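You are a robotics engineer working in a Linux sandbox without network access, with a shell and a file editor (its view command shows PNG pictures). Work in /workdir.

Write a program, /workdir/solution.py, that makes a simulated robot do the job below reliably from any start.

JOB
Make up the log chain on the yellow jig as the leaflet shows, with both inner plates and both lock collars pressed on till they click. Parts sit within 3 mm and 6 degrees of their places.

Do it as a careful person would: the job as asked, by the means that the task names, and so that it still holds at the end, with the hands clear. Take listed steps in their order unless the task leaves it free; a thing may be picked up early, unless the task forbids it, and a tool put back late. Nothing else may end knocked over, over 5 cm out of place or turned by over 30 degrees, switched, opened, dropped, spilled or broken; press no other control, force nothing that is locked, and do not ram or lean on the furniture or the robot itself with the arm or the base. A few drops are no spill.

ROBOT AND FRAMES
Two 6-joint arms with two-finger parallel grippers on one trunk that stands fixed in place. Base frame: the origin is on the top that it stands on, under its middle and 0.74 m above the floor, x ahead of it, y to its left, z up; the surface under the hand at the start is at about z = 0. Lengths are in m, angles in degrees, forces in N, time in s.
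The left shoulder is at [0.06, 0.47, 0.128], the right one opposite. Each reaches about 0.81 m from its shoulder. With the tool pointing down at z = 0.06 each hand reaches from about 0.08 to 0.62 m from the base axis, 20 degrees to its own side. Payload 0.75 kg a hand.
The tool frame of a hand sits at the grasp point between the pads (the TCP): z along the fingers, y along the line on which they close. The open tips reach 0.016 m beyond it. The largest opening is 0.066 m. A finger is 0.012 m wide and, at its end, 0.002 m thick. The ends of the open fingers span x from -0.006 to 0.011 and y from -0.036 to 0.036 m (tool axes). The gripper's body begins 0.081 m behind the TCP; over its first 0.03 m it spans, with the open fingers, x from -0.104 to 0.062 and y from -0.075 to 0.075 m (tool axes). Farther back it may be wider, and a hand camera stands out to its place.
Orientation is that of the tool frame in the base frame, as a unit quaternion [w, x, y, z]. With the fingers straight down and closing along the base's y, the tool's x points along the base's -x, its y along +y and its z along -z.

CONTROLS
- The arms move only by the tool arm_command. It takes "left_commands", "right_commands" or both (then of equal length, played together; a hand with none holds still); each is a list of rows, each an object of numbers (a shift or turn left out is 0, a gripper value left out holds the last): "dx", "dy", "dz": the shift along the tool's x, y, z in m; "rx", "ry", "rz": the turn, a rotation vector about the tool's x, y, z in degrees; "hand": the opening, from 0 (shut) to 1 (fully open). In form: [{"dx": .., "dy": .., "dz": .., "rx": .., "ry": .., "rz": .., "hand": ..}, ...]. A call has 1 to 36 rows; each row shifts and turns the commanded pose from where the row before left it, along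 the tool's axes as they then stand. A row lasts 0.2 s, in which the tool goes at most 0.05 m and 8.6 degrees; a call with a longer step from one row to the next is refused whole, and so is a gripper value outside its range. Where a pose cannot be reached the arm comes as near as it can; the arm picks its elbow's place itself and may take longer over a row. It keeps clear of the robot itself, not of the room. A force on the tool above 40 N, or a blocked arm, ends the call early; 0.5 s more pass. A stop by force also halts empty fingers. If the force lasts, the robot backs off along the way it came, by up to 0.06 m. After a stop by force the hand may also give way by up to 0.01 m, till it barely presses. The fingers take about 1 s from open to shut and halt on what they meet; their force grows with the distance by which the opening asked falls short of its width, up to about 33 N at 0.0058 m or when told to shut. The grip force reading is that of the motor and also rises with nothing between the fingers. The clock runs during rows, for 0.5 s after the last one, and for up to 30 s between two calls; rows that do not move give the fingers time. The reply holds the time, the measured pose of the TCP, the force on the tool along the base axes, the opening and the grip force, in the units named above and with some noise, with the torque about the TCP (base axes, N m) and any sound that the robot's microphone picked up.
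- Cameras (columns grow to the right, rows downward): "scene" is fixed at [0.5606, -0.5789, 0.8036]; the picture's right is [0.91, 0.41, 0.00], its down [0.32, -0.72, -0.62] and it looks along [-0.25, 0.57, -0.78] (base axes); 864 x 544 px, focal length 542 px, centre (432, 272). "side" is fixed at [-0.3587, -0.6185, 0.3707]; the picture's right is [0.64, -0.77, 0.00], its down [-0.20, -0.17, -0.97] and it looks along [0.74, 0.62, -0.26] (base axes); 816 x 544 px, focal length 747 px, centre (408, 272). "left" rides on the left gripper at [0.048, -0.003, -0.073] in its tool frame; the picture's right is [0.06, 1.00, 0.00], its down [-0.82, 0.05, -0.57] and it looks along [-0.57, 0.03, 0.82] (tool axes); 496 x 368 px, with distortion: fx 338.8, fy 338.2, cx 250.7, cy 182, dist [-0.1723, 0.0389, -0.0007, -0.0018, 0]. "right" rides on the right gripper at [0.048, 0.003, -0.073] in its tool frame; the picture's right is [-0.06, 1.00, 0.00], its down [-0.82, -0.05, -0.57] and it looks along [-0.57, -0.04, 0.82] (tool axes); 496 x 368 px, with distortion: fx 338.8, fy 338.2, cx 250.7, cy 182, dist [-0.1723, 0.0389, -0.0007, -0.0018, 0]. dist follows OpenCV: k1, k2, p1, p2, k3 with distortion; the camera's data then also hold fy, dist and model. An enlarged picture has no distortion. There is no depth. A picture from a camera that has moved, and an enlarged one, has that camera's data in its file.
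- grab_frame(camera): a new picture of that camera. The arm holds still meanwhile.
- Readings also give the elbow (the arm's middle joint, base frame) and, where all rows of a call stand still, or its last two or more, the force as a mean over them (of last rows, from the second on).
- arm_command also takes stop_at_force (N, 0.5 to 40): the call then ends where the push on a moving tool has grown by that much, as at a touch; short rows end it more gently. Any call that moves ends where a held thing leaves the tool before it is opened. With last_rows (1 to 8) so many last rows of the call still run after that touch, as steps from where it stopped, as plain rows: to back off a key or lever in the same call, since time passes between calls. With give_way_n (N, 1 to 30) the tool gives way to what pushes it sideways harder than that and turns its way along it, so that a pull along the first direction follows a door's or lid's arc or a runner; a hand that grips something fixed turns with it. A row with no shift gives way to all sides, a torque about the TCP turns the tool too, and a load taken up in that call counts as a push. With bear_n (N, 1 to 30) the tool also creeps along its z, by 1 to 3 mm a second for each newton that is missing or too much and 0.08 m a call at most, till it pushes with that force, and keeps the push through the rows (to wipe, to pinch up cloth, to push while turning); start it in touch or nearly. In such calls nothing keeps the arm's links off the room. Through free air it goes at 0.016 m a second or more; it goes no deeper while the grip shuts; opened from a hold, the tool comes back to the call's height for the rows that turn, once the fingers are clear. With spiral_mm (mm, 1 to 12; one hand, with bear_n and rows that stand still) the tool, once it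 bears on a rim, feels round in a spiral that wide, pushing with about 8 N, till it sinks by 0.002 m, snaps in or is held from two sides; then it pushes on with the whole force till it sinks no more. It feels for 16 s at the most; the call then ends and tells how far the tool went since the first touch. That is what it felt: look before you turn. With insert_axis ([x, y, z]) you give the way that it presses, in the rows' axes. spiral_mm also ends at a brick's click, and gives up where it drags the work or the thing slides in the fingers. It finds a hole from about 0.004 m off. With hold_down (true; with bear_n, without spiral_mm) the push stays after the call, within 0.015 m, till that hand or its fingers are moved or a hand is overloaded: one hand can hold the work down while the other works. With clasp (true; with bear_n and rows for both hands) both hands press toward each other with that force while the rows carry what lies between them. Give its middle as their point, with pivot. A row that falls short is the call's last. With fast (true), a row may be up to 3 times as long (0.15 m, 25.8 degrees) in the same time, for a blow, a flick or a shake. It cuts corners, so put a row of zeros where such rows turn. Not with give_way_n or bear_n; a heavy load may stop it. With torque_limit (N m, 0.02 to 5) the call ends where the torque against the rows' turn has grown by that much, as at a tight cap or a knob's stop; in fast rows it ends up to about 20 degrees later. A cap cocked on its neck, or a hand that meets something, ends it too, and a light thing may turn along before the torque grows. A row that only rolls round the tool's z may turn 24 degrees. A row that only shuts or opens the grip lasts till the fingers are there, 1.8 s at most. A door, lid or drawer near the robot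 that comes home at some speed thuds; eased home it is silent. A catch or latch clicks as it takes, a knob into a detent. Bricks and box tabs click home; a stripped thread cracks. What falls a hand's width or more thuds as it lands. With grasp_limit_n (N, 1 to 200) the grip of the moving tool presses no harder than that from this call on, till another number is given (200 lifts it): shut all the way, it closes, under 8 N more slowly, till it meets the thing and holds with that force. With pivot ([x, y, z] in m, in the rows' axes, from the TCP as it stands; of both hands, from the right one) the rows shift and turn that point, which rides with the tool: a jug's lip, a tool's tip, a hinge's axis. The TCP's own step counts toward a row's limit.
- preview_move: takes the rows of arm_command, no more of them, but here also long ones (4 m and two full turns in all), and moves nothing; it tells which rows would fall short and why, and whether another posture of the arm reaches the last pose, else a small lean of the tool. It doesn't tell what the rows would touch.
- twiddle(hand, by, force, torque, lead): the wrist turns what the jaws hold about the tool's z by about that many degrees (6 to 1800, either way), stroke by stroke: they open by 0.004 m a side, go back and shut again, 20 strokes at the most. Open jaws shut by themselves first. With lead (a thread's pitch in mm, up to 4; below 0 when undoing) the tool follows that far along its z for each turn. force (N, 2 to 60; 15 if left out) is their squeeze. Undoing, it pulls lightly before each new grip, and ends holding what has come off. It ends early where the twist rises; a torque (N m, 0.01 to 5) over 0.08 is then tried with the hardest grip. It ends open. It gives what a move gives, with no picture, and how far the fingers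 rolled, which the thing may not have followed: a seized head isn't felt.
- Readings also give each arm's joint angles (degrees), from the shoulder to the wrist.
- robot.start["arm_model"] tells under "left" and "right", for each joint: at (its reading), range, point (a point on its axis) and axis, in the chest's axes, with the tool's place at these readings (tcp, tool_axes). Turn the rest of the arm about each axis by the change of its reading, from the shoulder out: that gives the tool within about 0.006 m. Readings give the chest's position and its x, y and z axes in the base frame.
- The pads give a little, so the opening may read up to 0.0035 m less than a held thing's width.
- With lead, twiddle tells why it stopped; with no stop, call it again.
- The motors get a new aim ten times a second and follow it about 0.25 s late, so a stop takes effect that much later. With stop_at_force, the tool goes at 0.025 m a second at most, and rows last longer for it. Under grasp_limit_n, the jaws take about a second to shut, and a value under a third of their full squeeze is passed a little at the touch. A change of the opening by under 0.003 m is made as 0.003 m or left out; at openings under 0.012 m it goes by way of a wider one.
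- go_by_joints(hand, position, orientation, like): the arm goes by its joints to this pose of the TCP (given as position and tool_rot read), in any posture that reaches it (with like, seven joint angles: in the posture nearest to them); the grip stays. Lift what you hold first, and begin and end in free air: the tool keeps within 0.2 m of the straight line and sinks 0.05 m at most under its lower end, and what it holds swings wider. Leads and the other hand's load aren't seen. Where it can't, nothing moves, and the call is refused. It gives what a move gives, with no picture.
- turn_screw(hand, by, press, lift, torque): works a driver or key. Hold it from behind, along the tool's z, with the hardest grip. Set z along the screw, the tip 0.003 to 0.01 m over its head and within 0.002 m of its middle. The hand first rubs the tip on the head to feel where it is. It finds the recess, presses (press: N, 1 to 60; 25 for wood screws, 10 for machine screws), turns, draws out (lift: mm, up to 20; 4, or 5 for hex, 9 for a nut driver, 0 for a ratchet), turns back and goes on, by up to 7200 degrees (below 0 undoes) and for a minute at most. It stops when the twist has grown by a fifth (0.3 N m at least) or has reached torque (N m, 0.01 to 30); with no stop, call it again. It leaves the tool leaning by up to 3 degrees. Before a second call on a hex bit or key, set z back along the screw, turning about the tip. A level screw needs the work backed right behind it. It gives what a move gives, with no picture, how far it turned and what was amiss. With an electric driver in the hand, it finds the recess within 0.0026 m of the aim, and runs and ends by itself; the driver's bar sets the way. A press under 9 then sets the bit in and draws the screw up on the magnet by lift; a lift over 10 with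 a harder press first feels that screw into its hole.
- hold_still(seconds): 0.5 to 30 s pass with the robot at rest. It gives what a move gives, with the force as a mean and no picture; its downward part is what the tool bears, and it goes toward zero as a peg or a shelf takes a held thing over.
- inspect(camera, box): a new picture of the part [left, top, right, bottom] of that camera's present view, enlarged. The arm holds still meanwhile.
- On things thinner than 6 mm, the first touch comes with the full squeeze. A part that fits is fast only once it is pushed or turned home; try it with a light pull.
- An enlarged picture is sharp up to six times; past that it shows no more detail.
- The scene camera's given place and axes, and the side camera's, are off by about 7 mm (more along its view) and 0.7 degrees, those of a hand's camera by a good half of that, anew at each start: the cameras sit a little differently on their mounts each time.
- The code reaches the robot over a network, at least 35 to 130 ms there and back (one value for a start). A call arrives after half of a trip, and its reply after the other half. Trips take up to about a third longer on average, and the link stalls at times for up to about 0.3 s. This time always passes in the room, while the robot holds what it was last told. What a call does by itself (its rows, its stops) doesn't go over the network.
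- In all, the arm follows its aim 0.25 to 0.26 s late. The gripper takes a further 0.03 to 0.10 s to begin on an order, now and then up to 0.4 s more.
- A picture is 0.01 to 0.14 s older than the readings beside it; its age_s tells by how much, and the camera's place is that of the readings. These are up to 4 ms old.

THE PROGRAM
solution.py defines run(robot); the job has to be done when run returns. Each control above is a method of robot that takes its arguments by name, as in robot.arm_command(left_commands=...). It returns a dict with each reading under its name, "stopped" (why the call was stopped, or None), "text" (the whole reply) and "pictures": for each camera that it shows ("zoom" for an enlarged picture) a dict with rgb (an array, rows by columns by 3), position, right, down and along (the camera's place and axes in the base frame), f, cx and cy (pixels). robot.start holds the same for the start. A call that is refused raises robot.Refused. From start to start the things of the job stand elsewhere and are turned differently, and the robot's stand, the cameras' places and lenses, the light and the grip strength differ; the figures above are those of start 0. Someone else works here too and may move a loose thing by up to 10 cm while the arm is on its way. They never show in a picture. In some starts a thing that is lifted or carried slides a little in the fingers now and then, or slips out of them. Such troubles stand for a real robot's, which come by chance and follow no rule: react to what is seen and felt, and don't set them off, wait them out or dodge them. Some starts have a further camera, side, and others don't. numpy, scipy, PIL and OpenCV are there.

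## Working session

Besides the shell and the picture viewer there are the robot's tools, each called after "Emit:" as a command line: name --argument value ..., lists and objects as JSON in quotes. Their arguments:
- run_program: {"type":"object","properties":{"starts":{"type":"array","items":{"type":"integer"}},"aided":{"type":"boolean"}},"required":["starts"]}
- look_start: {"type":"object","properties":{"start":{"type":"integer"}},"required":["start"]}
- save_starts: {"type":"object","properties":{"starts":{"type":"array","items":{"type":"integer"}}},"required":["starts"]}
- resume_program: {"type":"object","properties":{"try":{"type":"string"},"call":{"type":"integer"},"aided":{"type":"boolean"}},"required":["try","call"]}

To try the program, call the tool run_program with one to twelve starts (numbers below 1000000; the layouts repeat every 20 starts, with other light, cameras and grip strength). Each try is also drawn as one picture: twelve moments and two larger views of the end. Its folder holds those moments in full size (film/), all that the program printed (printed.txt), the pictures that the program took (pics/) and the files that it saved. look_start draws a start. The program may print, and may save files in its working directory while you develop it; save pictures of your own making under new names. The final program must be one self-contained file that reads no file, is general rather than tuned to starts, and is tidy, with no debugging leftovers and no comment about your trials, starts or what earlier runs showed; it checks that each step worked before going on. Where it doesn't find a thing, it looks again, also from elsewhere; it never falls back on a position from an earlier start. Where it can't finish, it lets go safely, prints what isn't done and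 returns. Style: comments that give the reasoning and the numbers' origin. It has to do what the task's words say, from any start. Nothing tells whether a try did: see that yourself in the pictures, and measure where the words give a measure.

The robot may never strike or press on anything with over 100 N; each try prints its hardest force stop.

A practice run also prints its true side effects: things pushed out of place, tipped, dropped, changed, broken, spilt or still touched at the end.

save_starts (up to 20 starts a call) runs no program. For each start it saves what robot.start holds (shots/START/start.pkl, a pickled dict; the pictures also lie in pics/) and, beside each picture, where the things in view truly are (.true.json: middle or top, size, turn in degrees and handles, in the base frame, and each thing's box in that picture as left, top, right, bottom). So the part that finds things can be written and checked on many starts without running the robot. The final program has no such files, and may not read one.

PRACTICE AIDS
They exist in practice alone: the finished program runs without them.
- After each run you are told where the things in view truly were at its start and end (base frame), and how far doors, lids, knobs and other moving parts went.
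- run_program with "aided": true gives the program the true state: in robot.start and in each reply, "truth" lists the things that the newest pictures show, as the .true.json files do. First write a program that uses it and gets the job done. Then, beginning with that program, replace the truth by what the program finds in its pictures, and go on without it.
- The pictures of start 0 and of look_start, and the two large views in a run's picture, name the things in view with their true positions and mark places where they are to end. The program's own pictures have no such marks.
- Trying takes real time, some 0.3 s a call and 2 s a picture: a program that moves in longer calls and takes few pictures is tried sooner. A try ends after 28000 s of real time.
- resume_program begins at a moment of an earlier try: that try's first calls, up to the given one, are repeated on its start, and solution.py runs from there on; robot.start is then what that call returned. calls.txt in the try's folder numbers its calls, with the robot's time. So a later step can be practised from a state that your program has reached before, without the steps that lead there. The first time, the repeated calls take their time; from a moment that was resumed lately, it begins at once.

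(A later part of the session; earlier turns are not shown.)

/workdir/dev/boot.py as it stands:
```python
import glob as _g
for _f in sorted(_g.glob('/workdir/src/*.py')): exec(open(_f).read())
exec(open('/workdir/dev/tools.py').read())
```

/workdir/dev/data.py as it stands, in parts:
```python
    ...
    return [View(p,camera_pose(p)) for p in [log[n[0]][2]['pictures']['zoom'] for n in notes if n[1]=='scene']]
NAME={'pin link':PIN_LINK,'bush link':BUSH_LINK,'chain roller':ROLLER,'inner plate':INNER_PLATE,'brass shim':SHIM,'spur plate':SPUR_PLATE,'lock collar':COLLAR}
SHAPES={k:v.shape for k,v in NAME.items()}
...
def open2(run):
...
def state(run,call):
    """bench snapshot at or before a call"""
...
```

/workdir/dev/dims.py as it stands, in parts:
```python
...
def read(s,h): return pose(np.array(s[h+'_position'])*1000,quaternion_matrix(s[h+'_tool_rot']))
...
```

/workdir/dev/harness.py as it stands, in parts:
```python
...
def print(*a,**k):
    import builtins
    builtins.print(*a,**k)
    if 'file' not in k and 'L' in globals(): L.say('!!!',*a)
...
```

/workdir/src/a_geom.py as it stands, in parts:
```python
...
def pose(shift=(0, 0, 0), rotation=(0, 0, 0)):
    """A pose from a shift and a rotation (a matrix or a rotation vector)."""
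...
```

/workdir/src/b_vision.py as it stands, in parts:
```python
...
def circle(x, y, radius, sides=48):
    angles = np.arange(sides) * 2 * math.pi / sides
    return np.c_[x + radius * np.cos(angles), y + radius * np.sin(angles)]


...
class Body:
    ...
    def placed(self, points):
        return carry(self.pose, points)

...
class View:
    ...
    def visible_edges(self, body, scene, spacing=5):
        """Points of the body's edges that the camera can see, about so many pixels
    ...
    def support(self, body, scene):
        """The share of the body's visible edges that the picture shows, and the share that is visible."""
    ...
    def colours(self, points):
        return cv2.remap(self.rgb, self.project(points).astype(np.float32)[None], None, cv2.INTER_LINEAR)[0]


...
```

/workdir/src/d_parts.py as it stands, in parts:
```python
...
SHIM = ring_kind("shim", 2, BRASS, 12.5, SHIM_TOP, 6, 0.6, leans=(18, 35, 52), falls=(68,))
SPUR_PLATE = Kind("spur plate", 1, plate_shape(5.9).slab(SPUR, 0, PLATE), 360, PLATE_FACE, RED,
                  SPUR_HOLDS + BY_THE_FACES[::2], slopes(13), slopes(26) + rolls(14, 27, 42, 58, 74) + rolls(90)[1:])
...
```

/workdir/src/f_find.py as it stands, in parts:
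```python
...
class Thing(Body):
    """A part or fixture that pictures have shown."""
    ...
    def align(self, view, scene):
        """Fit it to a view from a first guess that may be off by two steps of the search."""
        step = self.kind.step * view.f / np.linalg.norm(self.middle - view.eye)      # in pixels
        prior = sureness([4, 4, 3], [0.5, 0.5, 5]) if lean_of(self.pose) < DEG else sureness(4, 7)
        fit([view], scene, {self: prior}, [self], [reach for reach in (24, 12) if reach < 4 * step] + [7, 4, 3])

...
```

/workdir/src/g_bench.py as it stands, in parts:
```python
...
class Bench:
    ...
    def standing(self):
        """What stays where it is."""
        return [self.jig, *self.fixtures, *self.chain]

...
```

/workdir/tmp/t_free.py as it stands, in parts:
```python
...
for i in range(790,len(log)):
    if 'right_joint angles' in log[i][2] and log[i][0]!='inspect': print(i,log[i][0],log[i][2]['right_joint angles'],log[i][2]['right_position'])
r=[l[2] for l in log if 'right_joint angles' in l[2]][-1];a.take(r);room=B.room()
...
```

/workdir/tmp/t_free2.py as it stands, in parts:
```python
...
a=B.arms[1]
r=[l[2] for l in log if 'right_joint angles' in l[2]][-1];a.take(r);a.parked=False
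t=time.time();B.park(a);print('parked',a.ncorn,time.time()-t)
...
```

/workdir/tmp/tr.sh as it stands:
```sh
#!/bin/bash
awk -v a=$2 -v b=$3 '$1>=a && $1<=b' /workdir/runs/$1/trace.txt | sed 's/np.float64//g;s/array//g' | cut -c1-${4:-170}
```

View /workdir/tmp/a.png

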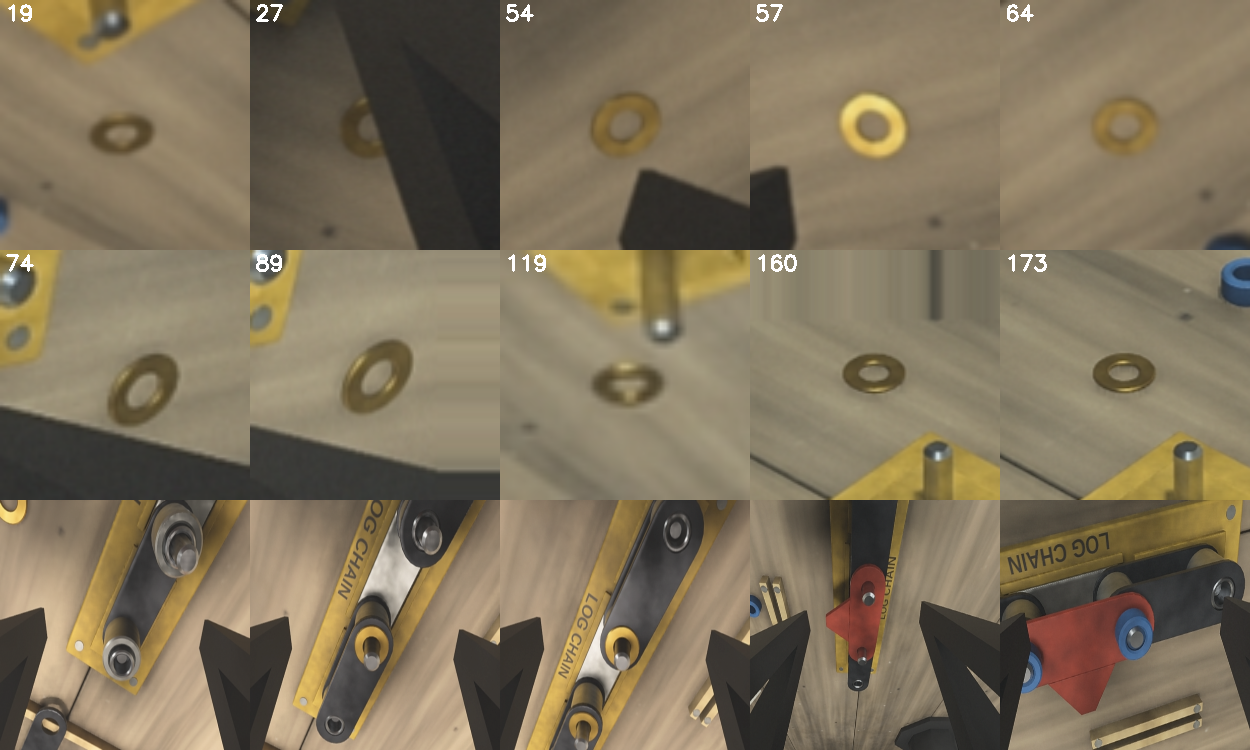

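```bash
cd /workdir && cat > tmp/t_152b.py <<'EOF'
exec(open('/workdir/dev/boot.py').read());exec(open('dev/data.py').read())
run='runs/029_start152'
log,notes,V,jig=open2(run);B=state(run,534)
ims=[]
for i in (308,540,57,684):
    v=V[i];t=Thing(SHIM,pose((406,272,0)));t.align(v,B.standing());c=v.colours(t.placed(SHIM.face))
    print(i,'table',v.table,'rgb',np.percentile(c,[10,50,90],axis=0).round().tolist(),'chroma',np.median(-np.diff(np.log(c+8.)-np.log(v.table+8.)),axis=0).round(2),'sup',np.round(v.support(t,[]),2))
    ims.append(cv2.resize(v.rgb,(340,300)))
cv2.imwrite('tmp/a.png',np.hstack(ims)[...,::-1])
EOF
OPENBLAS_NUM_THREADS=1 python3 tmp/t_152b.py | cut -c1-220
```

```text
308 table [141.05 124.47  90.  ] rgb [[52.0, 46.0, 34.0], [55.0, 48.0, 35.0], [60.0, 52.0, 37.0]] chroma [-0.   -0.03] sup [0.57 0.81]
540 table [141.05 124.47  90.  ] rgb [[62.0, 54.0, 39.0], [64.0, 55.0, 40.0], [68.0, 58.0, 41.0]] chroma [ 0.02 -0.03] sup [0.67 1.  ]
57 table [141.05 124.47  90.  ] rgb [[222.0, 186.0, 92.0], [230.0, 198.0, 103.0], [238.0, 216.0, 124.0]] chroma [0.03 0.32] sup [0.84 1.  ]
684 table [141.05 124.47  90.  ] rgb [[166.0, 134.0, 64.0], [178.0, 144.0, 69.0], [198.0, 160.0, 74.0]] chroma [0.09 0.38] sup [0.77 1.  ]
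```

View /workdir/tmp/a.png

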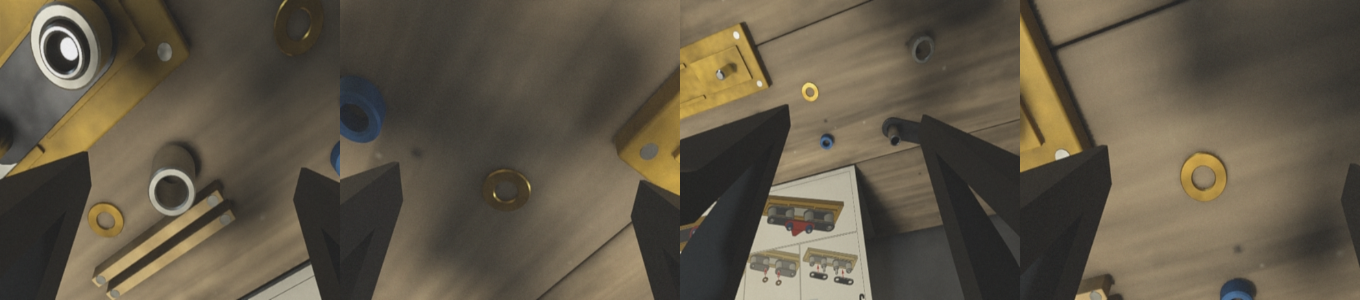

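```bash
cd /workdir && for r in 026_start105 027_start126 028_start142 029_start149 029_start153 028_start134; do echo "== $r"; grep -m1 -B7 -A8 "!!! shim: it \(isn't in its place\|stops\)" runs/$r/trace.txt | grep -v "settle\|chain \|placing\|advance\|grip" | sed 's/np.float64//g;s/  */ /g' | cut -c1-130; done
```

```text
== 026_start105
497 695s in hand 0.73 [ 0. 0.06 14.62] [ 11.45 -1.4 -56.12] gap 23.50
497 695s sight off [-0.26 1.39 21.79]
498 695s ## stopped in row 10 (left hand): the held thing left the tool; the commanded pose is now the measured one []
500 700s gap 32.00 -> 32.00 0.0
507 704s verify 0.30 [0. 0. 0.] [0. 0. 0.]
507 704s !!! shim: it isn't in its place
514 713s close [('shim', 0.73, 293.9, 84.3, 1.3, 0)]
514 713s found [(array([492., 20., 1.]), 0, 0.86), (array([294., 84., 1.]), 0, 1.73)]
517 718s close [('shim', 0.78, 294.7, 83.6, 1.3, 0)]
520 724s last look [0.24 0.03 0.17]
== 027_start126
729 1061s gap 0 -> 23.80 33.3
731 1063s in hand 0.78 [ 0.97 0. 16.58] [ 10.02 0.08 -56.41] gap 23.80
732 1063s ## stopped in row 9 (left hand): the held thing left the tool; the commanded pose is now the measured one []
734 1068s gap 32.00 -> 31.90 0.1
738 1070s verify 0.30 [0. 0. 0.] [0. 0. 0.]
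738 1070s !!! shim: it isn't in its place
744 1080s close []
756 1106s close [('shim', 0.8, 236.9, 83.3, 1.3, 0)]
756 1106s found [(array([237., 83., 1.]), 0, 1.8)]
758 1110s close [('shim', 0.82, 237.2, 83.1, 1.3, 0)]
== 028_start142
501 758s gap 0 -> 23.50 31.80
503 760s in hand 0.82 [ 5.05 -0.07 16.18] [ 0.3 0.1 -57.29] gap 23.50
504 760s ## stopped in row 9 (right hand): the held thing left the tool; the commanded pose is now the measured one []
506 766s gap 32.00 -> 32.00 0.00
510 768s verify 0.30 [0. 0. 0.] [0. 0. 0.]
510 768s !!! shim: it isn't in its place
515 777s close [('shim', 0.79, 271.7, -105.5, 1.3, 0)]
515 777s found [(array([111., -19., 1.]), 0, 1.73), (array([ 272., -105., 1.]), 0, 1.79)]
517 780s close [('shim', 0.81, 271.5, -105.4, 1.3, 0)]
521 787s last look [-0.12 0.15 0.26]
== 029_start149
599 768s gap 0 -> 23.70 33.20
601 770s in hand 0.85 [ 3.32 0.02 15.86] [ 0.17 0.16 -57.3 ] gap 23.70
602 770s ## stopped in row 11 (left hand): the held thing left the tool; the commanded pose is now the measured one []
604 775s gap 32.00 -> 31.90 0.00
608 777s verify 0.30 [0. 0. 0.] [0. 0. 0.]
608 777s !!! shim: it isn't in its place
616 788s close [('shim', 0.66, 320.6, 72.8, 13.3, 0)]
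616 788s found [(array([233., 55., 1.]), 0, 1.76), (array([321., 73., 13.]), 0, 1.66)]
619 802s close [('shim', (0.5), 320.9, 72.8, 13.3, 0)]
623 810s last look [ 0.23 -0.06 0.62]
== 029_start153
530 728s gap 0 -> 23.80 33.30
532 730s in hand 0.82 [ 5.48 -0.04 16.64] [ -9.73 -0.48 -56.46] gap 23.80
533 730s ## stopped in row 9 (right hand): the held thing left the tool; the commanded pose is now the measured one []
535 736s gap 32.00 -> 31.90 0.00
540 738s verify 0.30 [0. 0. 0.] [0. 0. 0.]
540 738s !!! shim: it isn't in its place
547 756s close [('lock c', 0.86, 416.0, 9.1, 6.0, 0), ('lock c', 0.82, 440.5, -54.0, 6.0, 0), ('shim', 0.78, 403.9, -26.6, 1.3, 0)
547 756s found [(array([404., -27., 1.]), 0, 1.78)]
549 762s close [('lock c', 0.8, 415.6, 8.8, 6.0, 0), ('lock c', 0.87, 440.1, -54.3, 6.0, 0), ('shim', 0.65, 403.7, -26.8, 1.3, 0)]
554 773s last look [-0.68 0.01 0.43]
== 028_start134
550 783s in hand 0.74 [-0.01 -0.14 15.24] [ 18.32 4.1 -54.13] gap 23.60
550 783s sight off [ 0.59 0.55 21.74]
555 788s lower short 2.24 miss 0.13 F [-1.1 -0.9 1.4]
556 792s wiggle 3 at [0.14 1.17 1.15] F [3.1 8.1 2.7]
557 795s wiggle 4.50 at [1.06 2.54 2.42] F [3. 7.7 1.3]
557 795s !!! shim: it stops 2 mm short
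561 800s in hand 0.70 [-1.27 -0.19 17.83] [ 44.84 7.9 -34.78] gap 23.20
561 800s sight off [ 1.55 1.9 22.26]
566 811s in hand 0.75 [-0.75 -0.17 16.7 ] [ 49.09 7.7 -28.53] gap 23.20
```

```bash
cd /workdir && cat > tmp/t_146.py <<'EOF'
exec(open('/workdir/dev/boot.py').read());exec(open('dev/data.py').read())
run='runs/029_start146'
log,notes,V,jig=open2(run);B=state(run,437)
ims=[]
for i,j in ((440,440),(445,440),(455,455),(459,455),(469,469),(473,469)):
    v=V[i];P=[p[1] for n in notes if n[1]=='loose' and n[0]==j for p in n[2] if p[0]=='spur plate'][0]
    t=Thing(SPUR_PLATE,P);s=420/v.size[0];im=cv2.resize(v.rgb,None,fx=s,fy=s)
    for x,y in v.visible_edges(t,[],3)[1]*s: cv2.circle(im,(int(x),int(y)),1,(0,255,0),-1)
    im=cv2.resize(im,(420,320));cv2.putText(im,str(i),(5,20),0,0.7,(255,255,255),2);ims.append(im)
cv2.imwrite('tmp/a.png',np.vstack([np.hstack(ims[0::2]),np.hstack(ims[1::2])])[...,::-1])
for i in range(444,451):
    r=log[i][2]
    if 'right_position' in r: print(i,log[i][0],np.array(r['right_position'])*1000,r['right_force'],r['right_joint angles'])
EOF
OPENBLAS_NUM_THREADS=1 python3 tmp/t_146.py | cut -c1-220
```

```text
444 arm_command [ 364.2 -203.1   51.6] [0.1, 0.8, 1.6] [44.4, 19.9, 0.0, 98.0, -6.8, 67.8, 133.6]
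446 arm_command [ 365.8 -204.5   28.5] [0.0, 0.7, 4.5] [44.2, 21.9, 0.0, 99.8, -7.3, 63.6, 133.7]
447 arm_command [ 366.3 -204.4   28. ] [0.2, -0.4, 6.3] [44.2, 22.0, 0.0, 99.8, -7.3, 63.4, 133.8]
448 arm_command [ 366.4 -204.2   27.9] [0.8, 0.1, 5.9] [44.2, 22.0, 0.0, 99.9, -7.4, 63.3, 133.8]
449 arm_command [ 367.2 -204.1   27.3] [0.2, -1.6, 7.2] [44.1, 22.1, 0.0, 99.9, -7.4, 63.1, 133.8]
450 arm_command [ 370.7 -201.3   36.4] [-1.5, -1.4, 21.3] [44.1, 21.1, 0.0, 99.4, -7.6, 63.2, 134.2]
```

View /workdir/tmp/a.png

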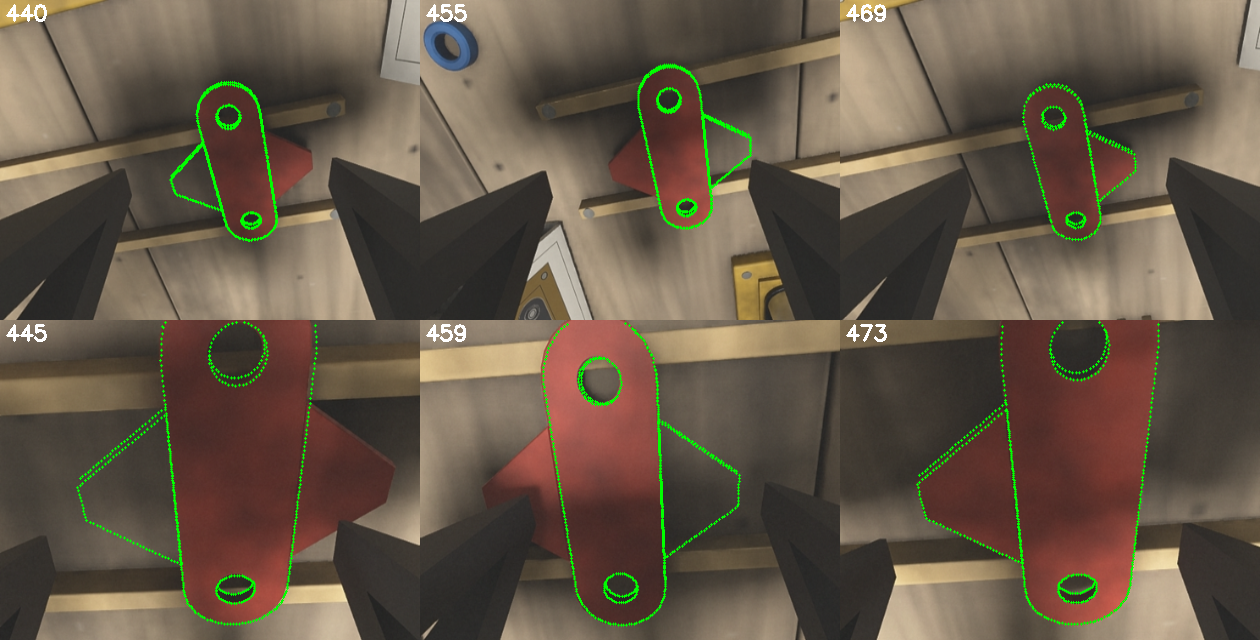

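```bash
cd /workdir; wc -l src/*.py; cat src/d_parts.py
```

```text
   117 src/a_geom.py
   456 src/b_vision.py
    64 src/c_kin.py
   195 src/d_parts.py
   393 src/e_arm.py
   240 src/f_find.py
   277 src/g_bench.py
   284 src/h_plan.py
   381 src/i_job.py
  2407 total
# ======== The kit, the fixtures and the hand

# Sizes of the kit, measured in enlarged pictures. Each part's frame has its
# origin in the middle of its underside, x along its length and z up.
HALF_PITCH, PLATE_RADIUS, PLATE = 33.0, 15.8, 4.0
ENDS = (-HALF_PITCH, HALF_PITCH)
OUTLINE = stadium(HALF_PITCH, PLATE_RADIUS)
SPUR_TIP = 39.8
SPUR = np.array([[22, PLATE_RADIUS], [5, SPUR_TIP], [-5, SPUR_TIP], [-22, PLATE_RADIUS]])
JIG_TOP, RIB_TOP, PAD_TOP, PEG_TOP, RAIL_TOP = 12.0, 15.7, 16.3, 42.6, 12.0
PIN_RADIUS, PIN_TOP, BUSH_RADIUS, BUSH_TOP = 5.45, 57.0, 8.2, 35.0
SHIM_TOP = 2.0


def plate_shape(bore=0):
    return Shape().slab(OUTLINE, 0, PLATE, [(x, 0, bore) for x in ENDS] if bore else ())


def link_shape(radius, top, bevel, bore=0):
    link = plate_shape(bore)
    for x in ENDS:
        link.turned(x, radius, PLATE, top, bevel, 0, bore, bevel)
    return link


def jig_shape():
    jig = Shape().slab(rectangle(-134.4, 134.4, -35.5, 35.5), 0, JIG_TOP)
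    for side in (-1, 1):
        jig.slab(rectangle(side * 50.4, side * 119.5, -18.5, 18.5), JIG_TOP, PAD_TOP)
        jig.slab(rectangle(-41.5, 41.5, side * 17.3, side * 21.5), JIG_TOP, RIB_TOP)
        jig.turned(side * 3 * HALF_PITCH, 5.35, PAD_TOP, PEG_TOP, 2)
        for y in (-27, 27):
            jig.loop(circle(side * 125, y, 3.5), JIG_TOP + 1)
    return jig


def rails_shape(length, apart):
    rails = Shape()
    for y in (-apart / 2, apart / 2):
        rails.slab(rectangle(-length / 2, length / 2, y - 4, y + 4), 0, RAIL_TOP)
        for x in (5 - length / 2, length / 2 - 5):
            rails.loop(circle(x, y, 3.5), RAIL_TOP + 1)
    return rails


def leaflet_shape():
    face = np.array([[0, -210, 0], [0, 210, 0], [193, 210, 265], [193, -210, 265], [0, -210, 0]], float)
    return Shape().solid(np.vstack([face[:4], face[2:4] * (1, 1, 0)])).edge(face)


def stand_shape():
    """A block that holds another job's tools upright: an arbor, a drill and a thumb screw."""
    stand = Shape().slab(rectangle(-20, 130, -20, 20), 0, 35).turned(110, 9, 35, 41, 0.5)
    stand.turned(0, 12, 35, 58, 0.5).turned(0, 16.5, 58, 63.5, 0.5).turned(0, 8, 63.5, 116, 0.5).loop(circle(0, 0, 4), 116)
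    return stand.solid(np.vstack([raised(circle(60, 0, 3, 4), z) for z in (35, 114)]))


class Hold:
    """Two opposite sides of a part that the fingertips can pinch: the point midway between
    their top edges, how far apart and how high they are, and how unwelcome the hold is. Its axes
    are the part's, rolled about x. A round one can be pinched from any side, the others only along y."""

    def __init__(self, top, width, height, is_round=False, cost=0.0, roll=0):
        self.top, self.width, self.height = np.array(top, float), width, height
        self.is_round, self.cost = is_round, cost
        self.pose = pose(top, X * roll * DEG)


class Kind:
    """A sort of thing to look for. `period` is the turn in degrees after which it looks the
    same (0 if round), and `face` holds points of its top, where its tint is judged. `leans` are turns
    about its x and y with which it often leans on something, `falls` further ones after a fall."""

    def __init__(self, name, count, shape, period, face=(), tint=None, holds=(), leans=(), falls=()):
        self.name, self.count, self.shape, self.period = name, count, shape, period
        self.face, self.tint, self.holds, self.leans, self.falls = np.array(face), tint, holds, leans, falls
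        self.centre = (shape.corners.min(axis=0) + shape.corners.max(axis=0)) / 2 * Z
        self.radius = np.linalg.norm(shape.corners[:, :2], axis=1).max()
        self.holes = [(x, 0, 0) for x in (ENDS if period else (0,))]
        self.step = 1.25 if self.radius < 20 else 2.5 if self.radius < 100 else 3.5      # of the search's grid

    def turns(self):
        """The turns about its axis after which it fits the same place again."""
        return [pose(rotation=Z * yaw * DEG) for yaw in range(0, 360, self.period or 15)]

    def stances(self, fallen=False, yaws=None):
        """Poses over the origin in which it may rest: level, or leaning on a rail or the like.
        One that has fallen may also lie on the jig, on the chain or on its side."""
        yaws = yaws or np.arange(0, self.period or 1, min(6, 120 * self.step / self.radius))
        heights = RESTS if fallen else RESTS[:2] if self.leans else RESTS[:1]
        found = [pose(Z * z, Z * yaw * DEG) for yaw in yaws for z in heights]
        for lean, yaw in itertools.product(self.leans + self.falls * fallen, yaws if self.period else range(0, 360, 20)):
            at = self.grounded(turn(Z * yaw * DEG) @ turn(np.array([*lean, 0]) * DEG))
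            found += [lifted(at, z) for z in RESTS[:1 + fallen]]
        return found

    def grounded(self, rotation):
        """The pose over the origin in which it touches the table when turned so."""
        at = pose(-rotation @ self.centre, rotation)
        return lifted(at, -lowest([Body(self.shape, at)]))


def rolls(*degrees):
    return tuple((side * angle, 0) for angle in degrees for side in (-1, 1))


def slopes(*degrees):
    return tuple(lean[::-1] for lean in rolls(*degrees))


def ring_kind(name, count, tint, radius, height, bore, bevel, leans=(), falls=(25, 90)):
    return Kind(name, count, Shape().turned(0, radius, 0, height, bevel, bevel, bore, bevel), 0,
                raised(circle(0, 0, (radius + bore) / 2, 16), height), tint,
                [Hold(Z * height, 2 * radius, height, is_round=True)], rolls(*leans)[::2], rolls(*falls)[::2])


def link_kind(name, count, radius, top, bevel, bore=0):
    """A link is taken by one of its pins or by its plate."""
    by_a_pin = [Hold((x, 0, top), 2 * radius, top - PLATE, is_round=True) for x in ENDS]
    return Kind(name, count, link_shape(radius, top, bevel, bore), 180, PLATE_FACE, STEEL, by_a_pin + PLATE_HOLDS,
                falls=slopes(10, 20) + rolls(12, 27, 101, 123))


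# Tints against the wood (see View.tinted), each about twice as wide as what pictures show.
STEEL, BRASS = ((-0.3, 0.05), (-0.5, 0.05)), ((-0.12, 0.25), (0.06, 2))
PAPER = ((-0.3, -0.035), (-0.5, -0.1))
RED, BLUE = ((0.25, 2), (-0.4, 0.3)), ((-2, -0.22), (-2, -0.25))
PLATE_FACE = raised(np.array(list(itertools.product(np.linspace(-20, 20, 7), (-9, 0, 9)))), PLATE)
PLATE_HOLDS = [Hold((x, 0, PLATE), 2 * PLATE_RADIUS, PLATE) for x in (0, -10, 10, -20, 20)]
# The spur plate is taken from its back to the spur's tip, or else beside the spur.
SPUR_HOLDS = [Hold((0, (SPUR_TIP - PLATE_RADIUS) / 2, PLATE), SPUR_TIP + PLATE_RADIUS, PLATE),
              *(Hold((x, 0, PLATE), 2 * PLATE_RADIUS, PLATE) for x in (-30, 30))]
# A plate that has fallen may stand on its long edge. Then it is taken by its faces.
BY_THE_FACES = [Hold((0, y, PLATE / 2), PLATE, 2 * PLATE_RADIUS, cost=2, roll=-90 * np.sign(y))
                for y in (-PLATE_RADIUS, PLATE_RADIUS, SPUR_TIP)]
# What a part may come to lie on: the table, the jig or a rail, a link's plate, the rollers, the bushes.
RESTS = (0, JIG_TOP, 18, 46, 53)

PIN_LINK = link_kind("pin link", 1, PIN_RADIUS, PIN_TOP, 1.5)
BUSH_LINK = link_kind("bush link", 2, BUSH_RADIUS, BUSH_TOP, 0.6, 5.9)
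ROLLER = ring_kind("roller", 4, STEEL, 14, 26, 9, 1)
# With one end on a rail a plate slopes by up to 14 degrees, with one side on it by twice that.
INNER_PLATE = Kind("inner plate", 2, plate_shape(8.75), 180, PLATE_FACE, STEEL, PLATE_HOLDS + BY_THE_FACES[:2],
                   slopes(13) + rolls(27), slopes(26) + rolls(14, 42, 58, 74) + rolls(90)[1:])
SHIM = ring_kind("shim", 2, BRASS, 12.5, SHIM_TOP, 6, 0.6, leans=(18, 35, 52), falls=(68,))
SPUR_PLATE = Kind("spur plate", 1, plate_shape(5.9).slab(SPUR, 0, PLATE), 360, PLATE_FACE, RED,
                  SPUR_HOLDS + BY_THE_FACES[::2], slopes(13), slopes(26) + rolls(14, 27, 42, 58, 74) + rolls(90)[1:])
COLLAR = ring_kind("lock collar", 2, BLUE, 10.6, 11, 5.8, 1)
PARTS = (PIN_LINK, BUSH_LINK, ROLLER, INNER_PLATE, SHIM, SPUR_PLATE, COLLAR)

JIG = jig_shape()
LEAFLET = Kind("leaflet", 2, leaflet_shape(), 360, [(3.5, y, 5) for y in range(-200, 201, 20)], PAPER)
FIXTURES = (LEAFLET, Kind("shim rails", 1, rails_shape(110, 15), 180),
            Kind("plate rails", 1, rails_shape(240, 66), 180), Kind("tool stand", 1, stand_shape(), 360))

PINCH = np.array([4.0, 0, 16])           # midway between the fingertips, in the tool frame
TIP_HALF_WIDTH, TIP_THICKNESS, OPENING = 5.0, 1.6, 66.0


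@functools.lru_cache(maxsize=256)
def finger_shape(gap):
    """Both fingers in the tool frame: wedges, measured at the tip and 35 mm behind it."""
    tip = np.array([[9.1, 0, 16], [-1, 0, 16], [-1, TIP_THICKNESS, 16], [9.1, TIP_THICKNESS, 16]]) + Y * gap / 2
    middle = np.array([[15.7, 3.8, -19], [-13.8, 3.5, -19], [-14.3, 17, -19], [16, 17.3, -19]]) + Y * gap / 2
    fingers = Shape()
    for mirror in ((1, 1, 1), (1, -1, 1)):
        fingers.solid(np.vstack([tip, 2 * middle - tip]) * mirror).edge(np.vstack([tip, tip[:1]]) * mirror)
        for line in zip(tip * mirror, middle * mirror):
            fingers.edge(line)
    return fingers


def fingertip_height(tool, gap):
    """How high the lowest inner corner of the fingertips is."""
    return carry(tool, PINCH)[2] - abs(tool[2, 0]) * TIP_HALF_WIDTH - abs(tool[2, 1]) * gap / 2


def palm_shape():
    """The gripper's body, as the robot's description gives it, and the camera's housing."""
    body = np.array(list(itertools.product(np.linspace(-104, 62, 7), np.linspace(-75, 75, 6), (-81, -140))))
    camera = np.array(list(itertools.product((30, 55, 80), (-25, 0, 25), (-62, -110))), float)
    return Shape().solid(body).solid(camera)


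PALM = palm_shape()


def hand_at(tool, gap):
    return [Body(finger_shape(round(gap, 1)), tool), Body(PALM, tool)]


def block(outline, top):
    return Body(Shape().solid(np.vstack([raised(outline, z) for z in (0, top)])), pose())
```

```bash
cd /workdir; cat src/f_find.py
```

```text
# ======== Finding things in pictures

class Thing(Body):
    """A part or fixture that pictures have shown."""

    def __init__(self, kind, at):
        super().__init__(kind.shape, at)
        self.kind = kind
        self.score, self.evidence = 0.0, 0.0     # of its best picture (1 more if close), and summed over all
        self.sight = Z                           # the way to the camera that last saw it closely
        self.failed_grips, self.relays = [], 0   # the tool's poses from its middle; how often it was laid down

    @property
    def middle(self):
        return self.placed(self.kind.centre)

    @property
    def facing(self):
        """The line along which it shows the most of itself."""
        return self.pose[:3, 2] if self.kind.centre[2] < PLATE else Z

    def rating(self, view, scene):
        """From 0 to 1: how well a view bears it out, by edges and by tint."""
        support, visible = view.support(self, scene)
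        return support * min(1, visible / 0.6) * min(1, self.tint_share([view], scene) / 0.5)

    def tint_share(self, views, scene):
        if not self.kind.tint:
            return 1.0
        tinted = []
        for view in views:
            face = self.placed(self.kind.face)
            seen = view.holds(view.project(face))
            for other in [*scene, *view.blinds]:
                seen &= other is self or ~other.hides(face, view.eye)
            tinted += list(view.tinted(view.colours(face), self.kind.tint)[seen])
        return np.mean(tinted) if tinted else 0.0

    def align(self, view, scene):
        """Fit it to a view from a first guess that may be off by two steps of the search."""
        step = self.kind.step * view.f / np.linalg.norm(self.middle - view.eye)      # in pixels
        prior = sureness([4, 4, 3], [0.5, 0.5, 5]) if lean_of(self.pose) < DEG else sureness(4, 7)
        fit([view], scene, {self: prior}, [self], [reach for reach in (24, 12) if reach < 4 * step] + [7, 4, 3])

    def is_propped(self, scene):
        """Whether it touches something without passing through it, as far as pictures can tell."""
        points = self.placed(self.shape.cloud)
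        return -2.5 < min(other.distance(points, 3.5) for other in scene if other is not self) < 3.5

    def ground(self, view, scene):
        """Move it along the line of sight till it touches the table, and fit it on that point."""
        ray, up = view.eye - self.middle, self.pose[2, :3]
        self.pose = pose(-ray / ray[2] * lowest([self])) @ self.pose
        rise = np.r_[up, np.cross(min(self.shape.corners, key=up.dot), up)]
        fit([view], scene, {self: sureness(3, 5) + np.outer(rise, rise) / 0.1 ** 2}, [self], (5, 3))

    def refit(self, view, scene):
        """Fit it closely and return how credible the result is. Distance is what one picture
        tells worst, so it is set on the table or a rail if it comes to lie near that height."""
        fit([view], scene, {self: sureness(3, 5)}, [self], (6, 4, 3))
        free, credit = self.pose, view.support(self, scene)[0]
        # What leans, or lies above the table, needs something to rest on, unless it is on its side.
        credit -= 0.15 * (lean_of(free) < 75 * DEG and not self.is_propped(scene))
        height = min(RESTS[:2], key=lambda z: abs(z - free[2, 3]))
        if lean_of(free) < 15 * DEG and abs(height - free[2, 3]) < 5:
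            # The top is what the picture has shown best, so that stays on its line of sight.
            top = self.kind.face.mean(axis=0)
            self.pose = levelled(free @ pose(top), height + top[2], view.eye) @ pose(-top)
            fit([view], scene, {self: level_sureness(2, 3)}, [self], (5, 3))
            # With fewer freedoms the fit catches fewer edges by chance.
            level = view.support(self, scene)[0] + 0.06 - 0.15 * bool(height and not self.is_propped(scene))
            if level > credit:
                return level
        self.pose = free
        if lowest([self]) < 4:
            self.ground(view, scene)
        return credit

    def come_to_rest(self, view, scene):
        """Fit it closely. A flat part's tilt and height have false optima, so unless the first
        fit is good (true ones rate over 0.65) it is tried in all other stances too."""
        best, found, starts = self.refit(view, scene), self.pose, []
        if best > 0.7:
            return
        sight = (view.eye - self.middle) / (view.eye - self.middle)[2]
        for z in (-10, -5, 5, 10):
            self.pose = pose(sight * z) @ found
            if lowest([self]) > -2:
                starts.append((1, self.pose))
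        for stance in self.kind.stances(True, [heading(found[:3, 0]) / DEG]):
            middle = carry(stance, self.kind.centre)
            self.pose = pose(view.eye + sight * (middle[2] - view.eye[2]) - middle) @ stance
            if lowest([self]) < 1 or self.is_propped(scene):
                fit([view], scene, {self: sureness(3, 5)}, [self], (24, 10))
                starts.append((view.support(self, scene)[0], self.pose))
        for _, self.pose in sorted(starts, key=lambda start: -start[0])[:9]:
            if (credit := self.refit(view, scene)) > best + 0.04:
                best, found = credit, self.pose
        self.pose = found

    def find_over(self, view, scene, snags):
        """Fit it in its place, a little over it or in one of the poses in which it may
        have caught. Returns its rating."""
        place = self.pose
        best, found = 0.3, place
        caught = [(height, sureness([1, 1, 2], [3, 3, 2])) for height in (0, 5, 10, 18, 26)]
        for height, prior in [(0, level_sureness(1, 2)), *caught]:
            self.pose = lifted(place, height)
            fit([view], scene, {self: prior}, [self], (12, 6, 4))
            if (rating := self.rating(view, scene)) > best + 0.05:
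                best, found = rating, self.pose
        # Farther off it needs clearly the better rating, as some of so many poses fit by chance.
        needed = max(best + 0.12, 0.45)
        for snag in [None, *snags]:
            if best >= 0.6:
                break
            if snag is None:
                self.pose = found
                self.come_to_rest(view, scene)
            else:
                self.pose = snag
                fit([view], scene, {self: sureness(3, 5)}, [self], (24, 12, 6, 4))
            if (rating := self.rating(view, scene)) > needed:
                best, found, needed = rating, self.pose, rating
        self.pose = found
        return best


def find_yellow_bar(view, yaws):
    """Where a level bar of the jig's size covers the most yellow, or None."""
    corner, step = np.array([0, -450.0]), 3
    image, seen = view.from_above(corner, (200, 300), JIG_TOP, step)
    if not seen.any():
        return None
    yellow = np.log((image[..., :2].mean(axis=2) + 8) / (image[..., 2] + 8))
    # By this measure the jig is 0.3 to 0.5 yellower than the wood.
    yellow = (np.clip((yellow - np.median(yellow[seen]) - 0.17) / 0.1, -1, 1) * seen).astype(np.float32)
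    best, found = 0.25, None
    for yaw in yaws:
        outline = carry(pose(rotation=Z * yaw), JIG.corners[:4])[:, 1::-1] / step + 50
        bar = cv2.fillConvexPoly(np.zeros((101, 101), np.float32), (outline * 16).astype(np.int32), 1, 8, 4)
        cover = cv2.filter2D(yellow, -1, bar, borderType=cv2.BORDER_CONSTANT) / bar.sum()
        if cover.max() > best:
            best, cell = cover.max(), np.unravel_index(cover.argmax(), cover.shape)
            found = pose([*(corner + step * np.array(cell)), 0], Z * yaw)
    return found


def find_jig(view, known=None):
    """The jig's pose as this view has it, and the fit's information; None if it isn't seen.
    Its y axis points away from the robot."""
    yaws = heading(known[:3, 0]) + np.arange(-9, 10, 3) * DEG if known is not None else np.arange(-180, 0, 3) * DEG
    rough = find_yellow_bar(view, yaws)
    best, found = 0.55, None
    # A camera that isn't calibrated yet may be 5 % nearer or farther than it reads.
    for scale in (0, 0.05, -0.05) if rough is not None else ():
        jig = Body(JIG, pose((rough[:3, 3] - view.eye) * scale) @ rough)
        information = fit([view], [jig], {jig: sureness(20, 5)}, reaches=(20, 12, 6, 3))
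        support, visible = view.support(jig, [])
        if support > best and visible > 0.35:
            best, found = support, (jig.pose, information)
        if best > 0.72:
            break
    return found


def find_fingers(view, starts):
    """The same for the fingers in their own hand's camera, trying from these shifts."""
    fingers = view.blinds.pop()
    assumed, best, found = fingers.pose, 0.55, None
    for shift in starts:
        fingers.pose = assumed @ pose(shift)
        information = fit([view], [fingers], {fingers: sureness(4, 0.5)}, reaches=(12, 6, 3))
        support = view.support(fingers, [])[0]
        if support > best:
            best, found = support, (fingers.pose, information)
    fingers.pose = found[0] if found else assumed
    view.blinds.append(fingers)
    return found


def find_fixtures(kind, views, area, jig, scene):
    """The fixtures of a kind, as all the views together show them. The rails and the stand are
    screwed down square to the jig; a leaflet faces the robot, give or take 6 degrees."""
    yaws = range(84, 97, 2) if kind is LEAFLET else range(0, kind.period, 90)
    stances = [pose(rotation=Z * (heading(jig.pose[:3, 0]) + yaw * DEG)) for yaw in yaws]
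    guesses = []
    for view in views:
        for at in Sweep(view, view.footprint(area, 120), kind.step, 1.6 * kind.shape.reach).candidates(kind, stances, 4, jig):
            if all(np.abs(at - guess.pose).max() > 4 for guess in guesses):
                guesses.append(Thing(kind, at))
    for guess in guesses:
        near = [view for view in views if view.support(guess, [])[1] > 0.15]
        fit(near, [guess], {guess: level_sureness(6, 2)}, reaches=(12, 7, 4, 3))
        total, weight = 0, 0.15
        for view in near:
            # Far from the jig the views disagree by a mm or two, so each may shift it a little.
            own = Body(kind.shape, guess.pose)
            fit([view], [own], {own: level_sureness(1.5, 0.4)}, reaches=(4, 3))
            support, visible = view.support(own, scene)
            visible *= min(1, 350 / np.linalg.norm(guess.middle - view.eye)) ** 3
            total, weight = total + support * visible, weight + visible
        guess.score = total / weight * guess.tint_share(near, scene) ** 2
    found = []
    for guess in sorted(guesses, key=lambda guess: -guess.score):
        if guess.score > 0.33 and all(apart(guess.middle, other.middle) > 1.4 * kind.radius for other in found):
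            found.append(guess)
    return found[:kind.count]


def find_parts(view, area, known, scene, close=False, fallen=None):
    """The parts that a view shows in an area, best first. Those known already need less
    proof; so does the kind that has fallen, which is also looked for in more stances."""
    sweeps = {step: Sweep(view, area, step, 26 * step) for step in {kind.step for kind in PARTS}}
    guesses = {Thing(part.kind, part.pose): 0.1 for part in known}
    for kind in PARTS:
        count = kind.count + (8 if kind is fallen else 4)
        for at in sweeps[kind.step].candidates(kind, kind.stances(kind is fallen), count, scene[0]):
            guesses[Thing(kind, at)] = 0.06 * (kind is fallen)
    view.claims = Claims()
    for body in scene:
        # A part that lies on the chain has many edges in common with those below it.
        view.claim(body, scene + known, 1 if body.shape in (kind.shape for kind in FIXTURES) else 0.15)
    for guess in guesses:
        guess.align(view, scene)
        guess.score = guess.rating(view, scene)
    found = []
    for guess in sorted(guesses, key=lambda guess: -guess.score - guesses[guess]):
        if guess.score > 0.25:
            guess.score = guess.rating(view, scene + found)
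        if close and guess.score + guesses[guess] > 0.4:
            guess.come_to_rest(view, scene + found + [part for part in known if apart(part.middle, guess.middle) > 20])
            guess.score = guess.rating(view, scene + found)
        # True parts mostly rate 0.6 to 0.9, chance fits under 0.47.
        if guess.score + guesses[guess] > 0.5:
            found.append(guess)
            view.claim(guess, scene + found)
    return found
```

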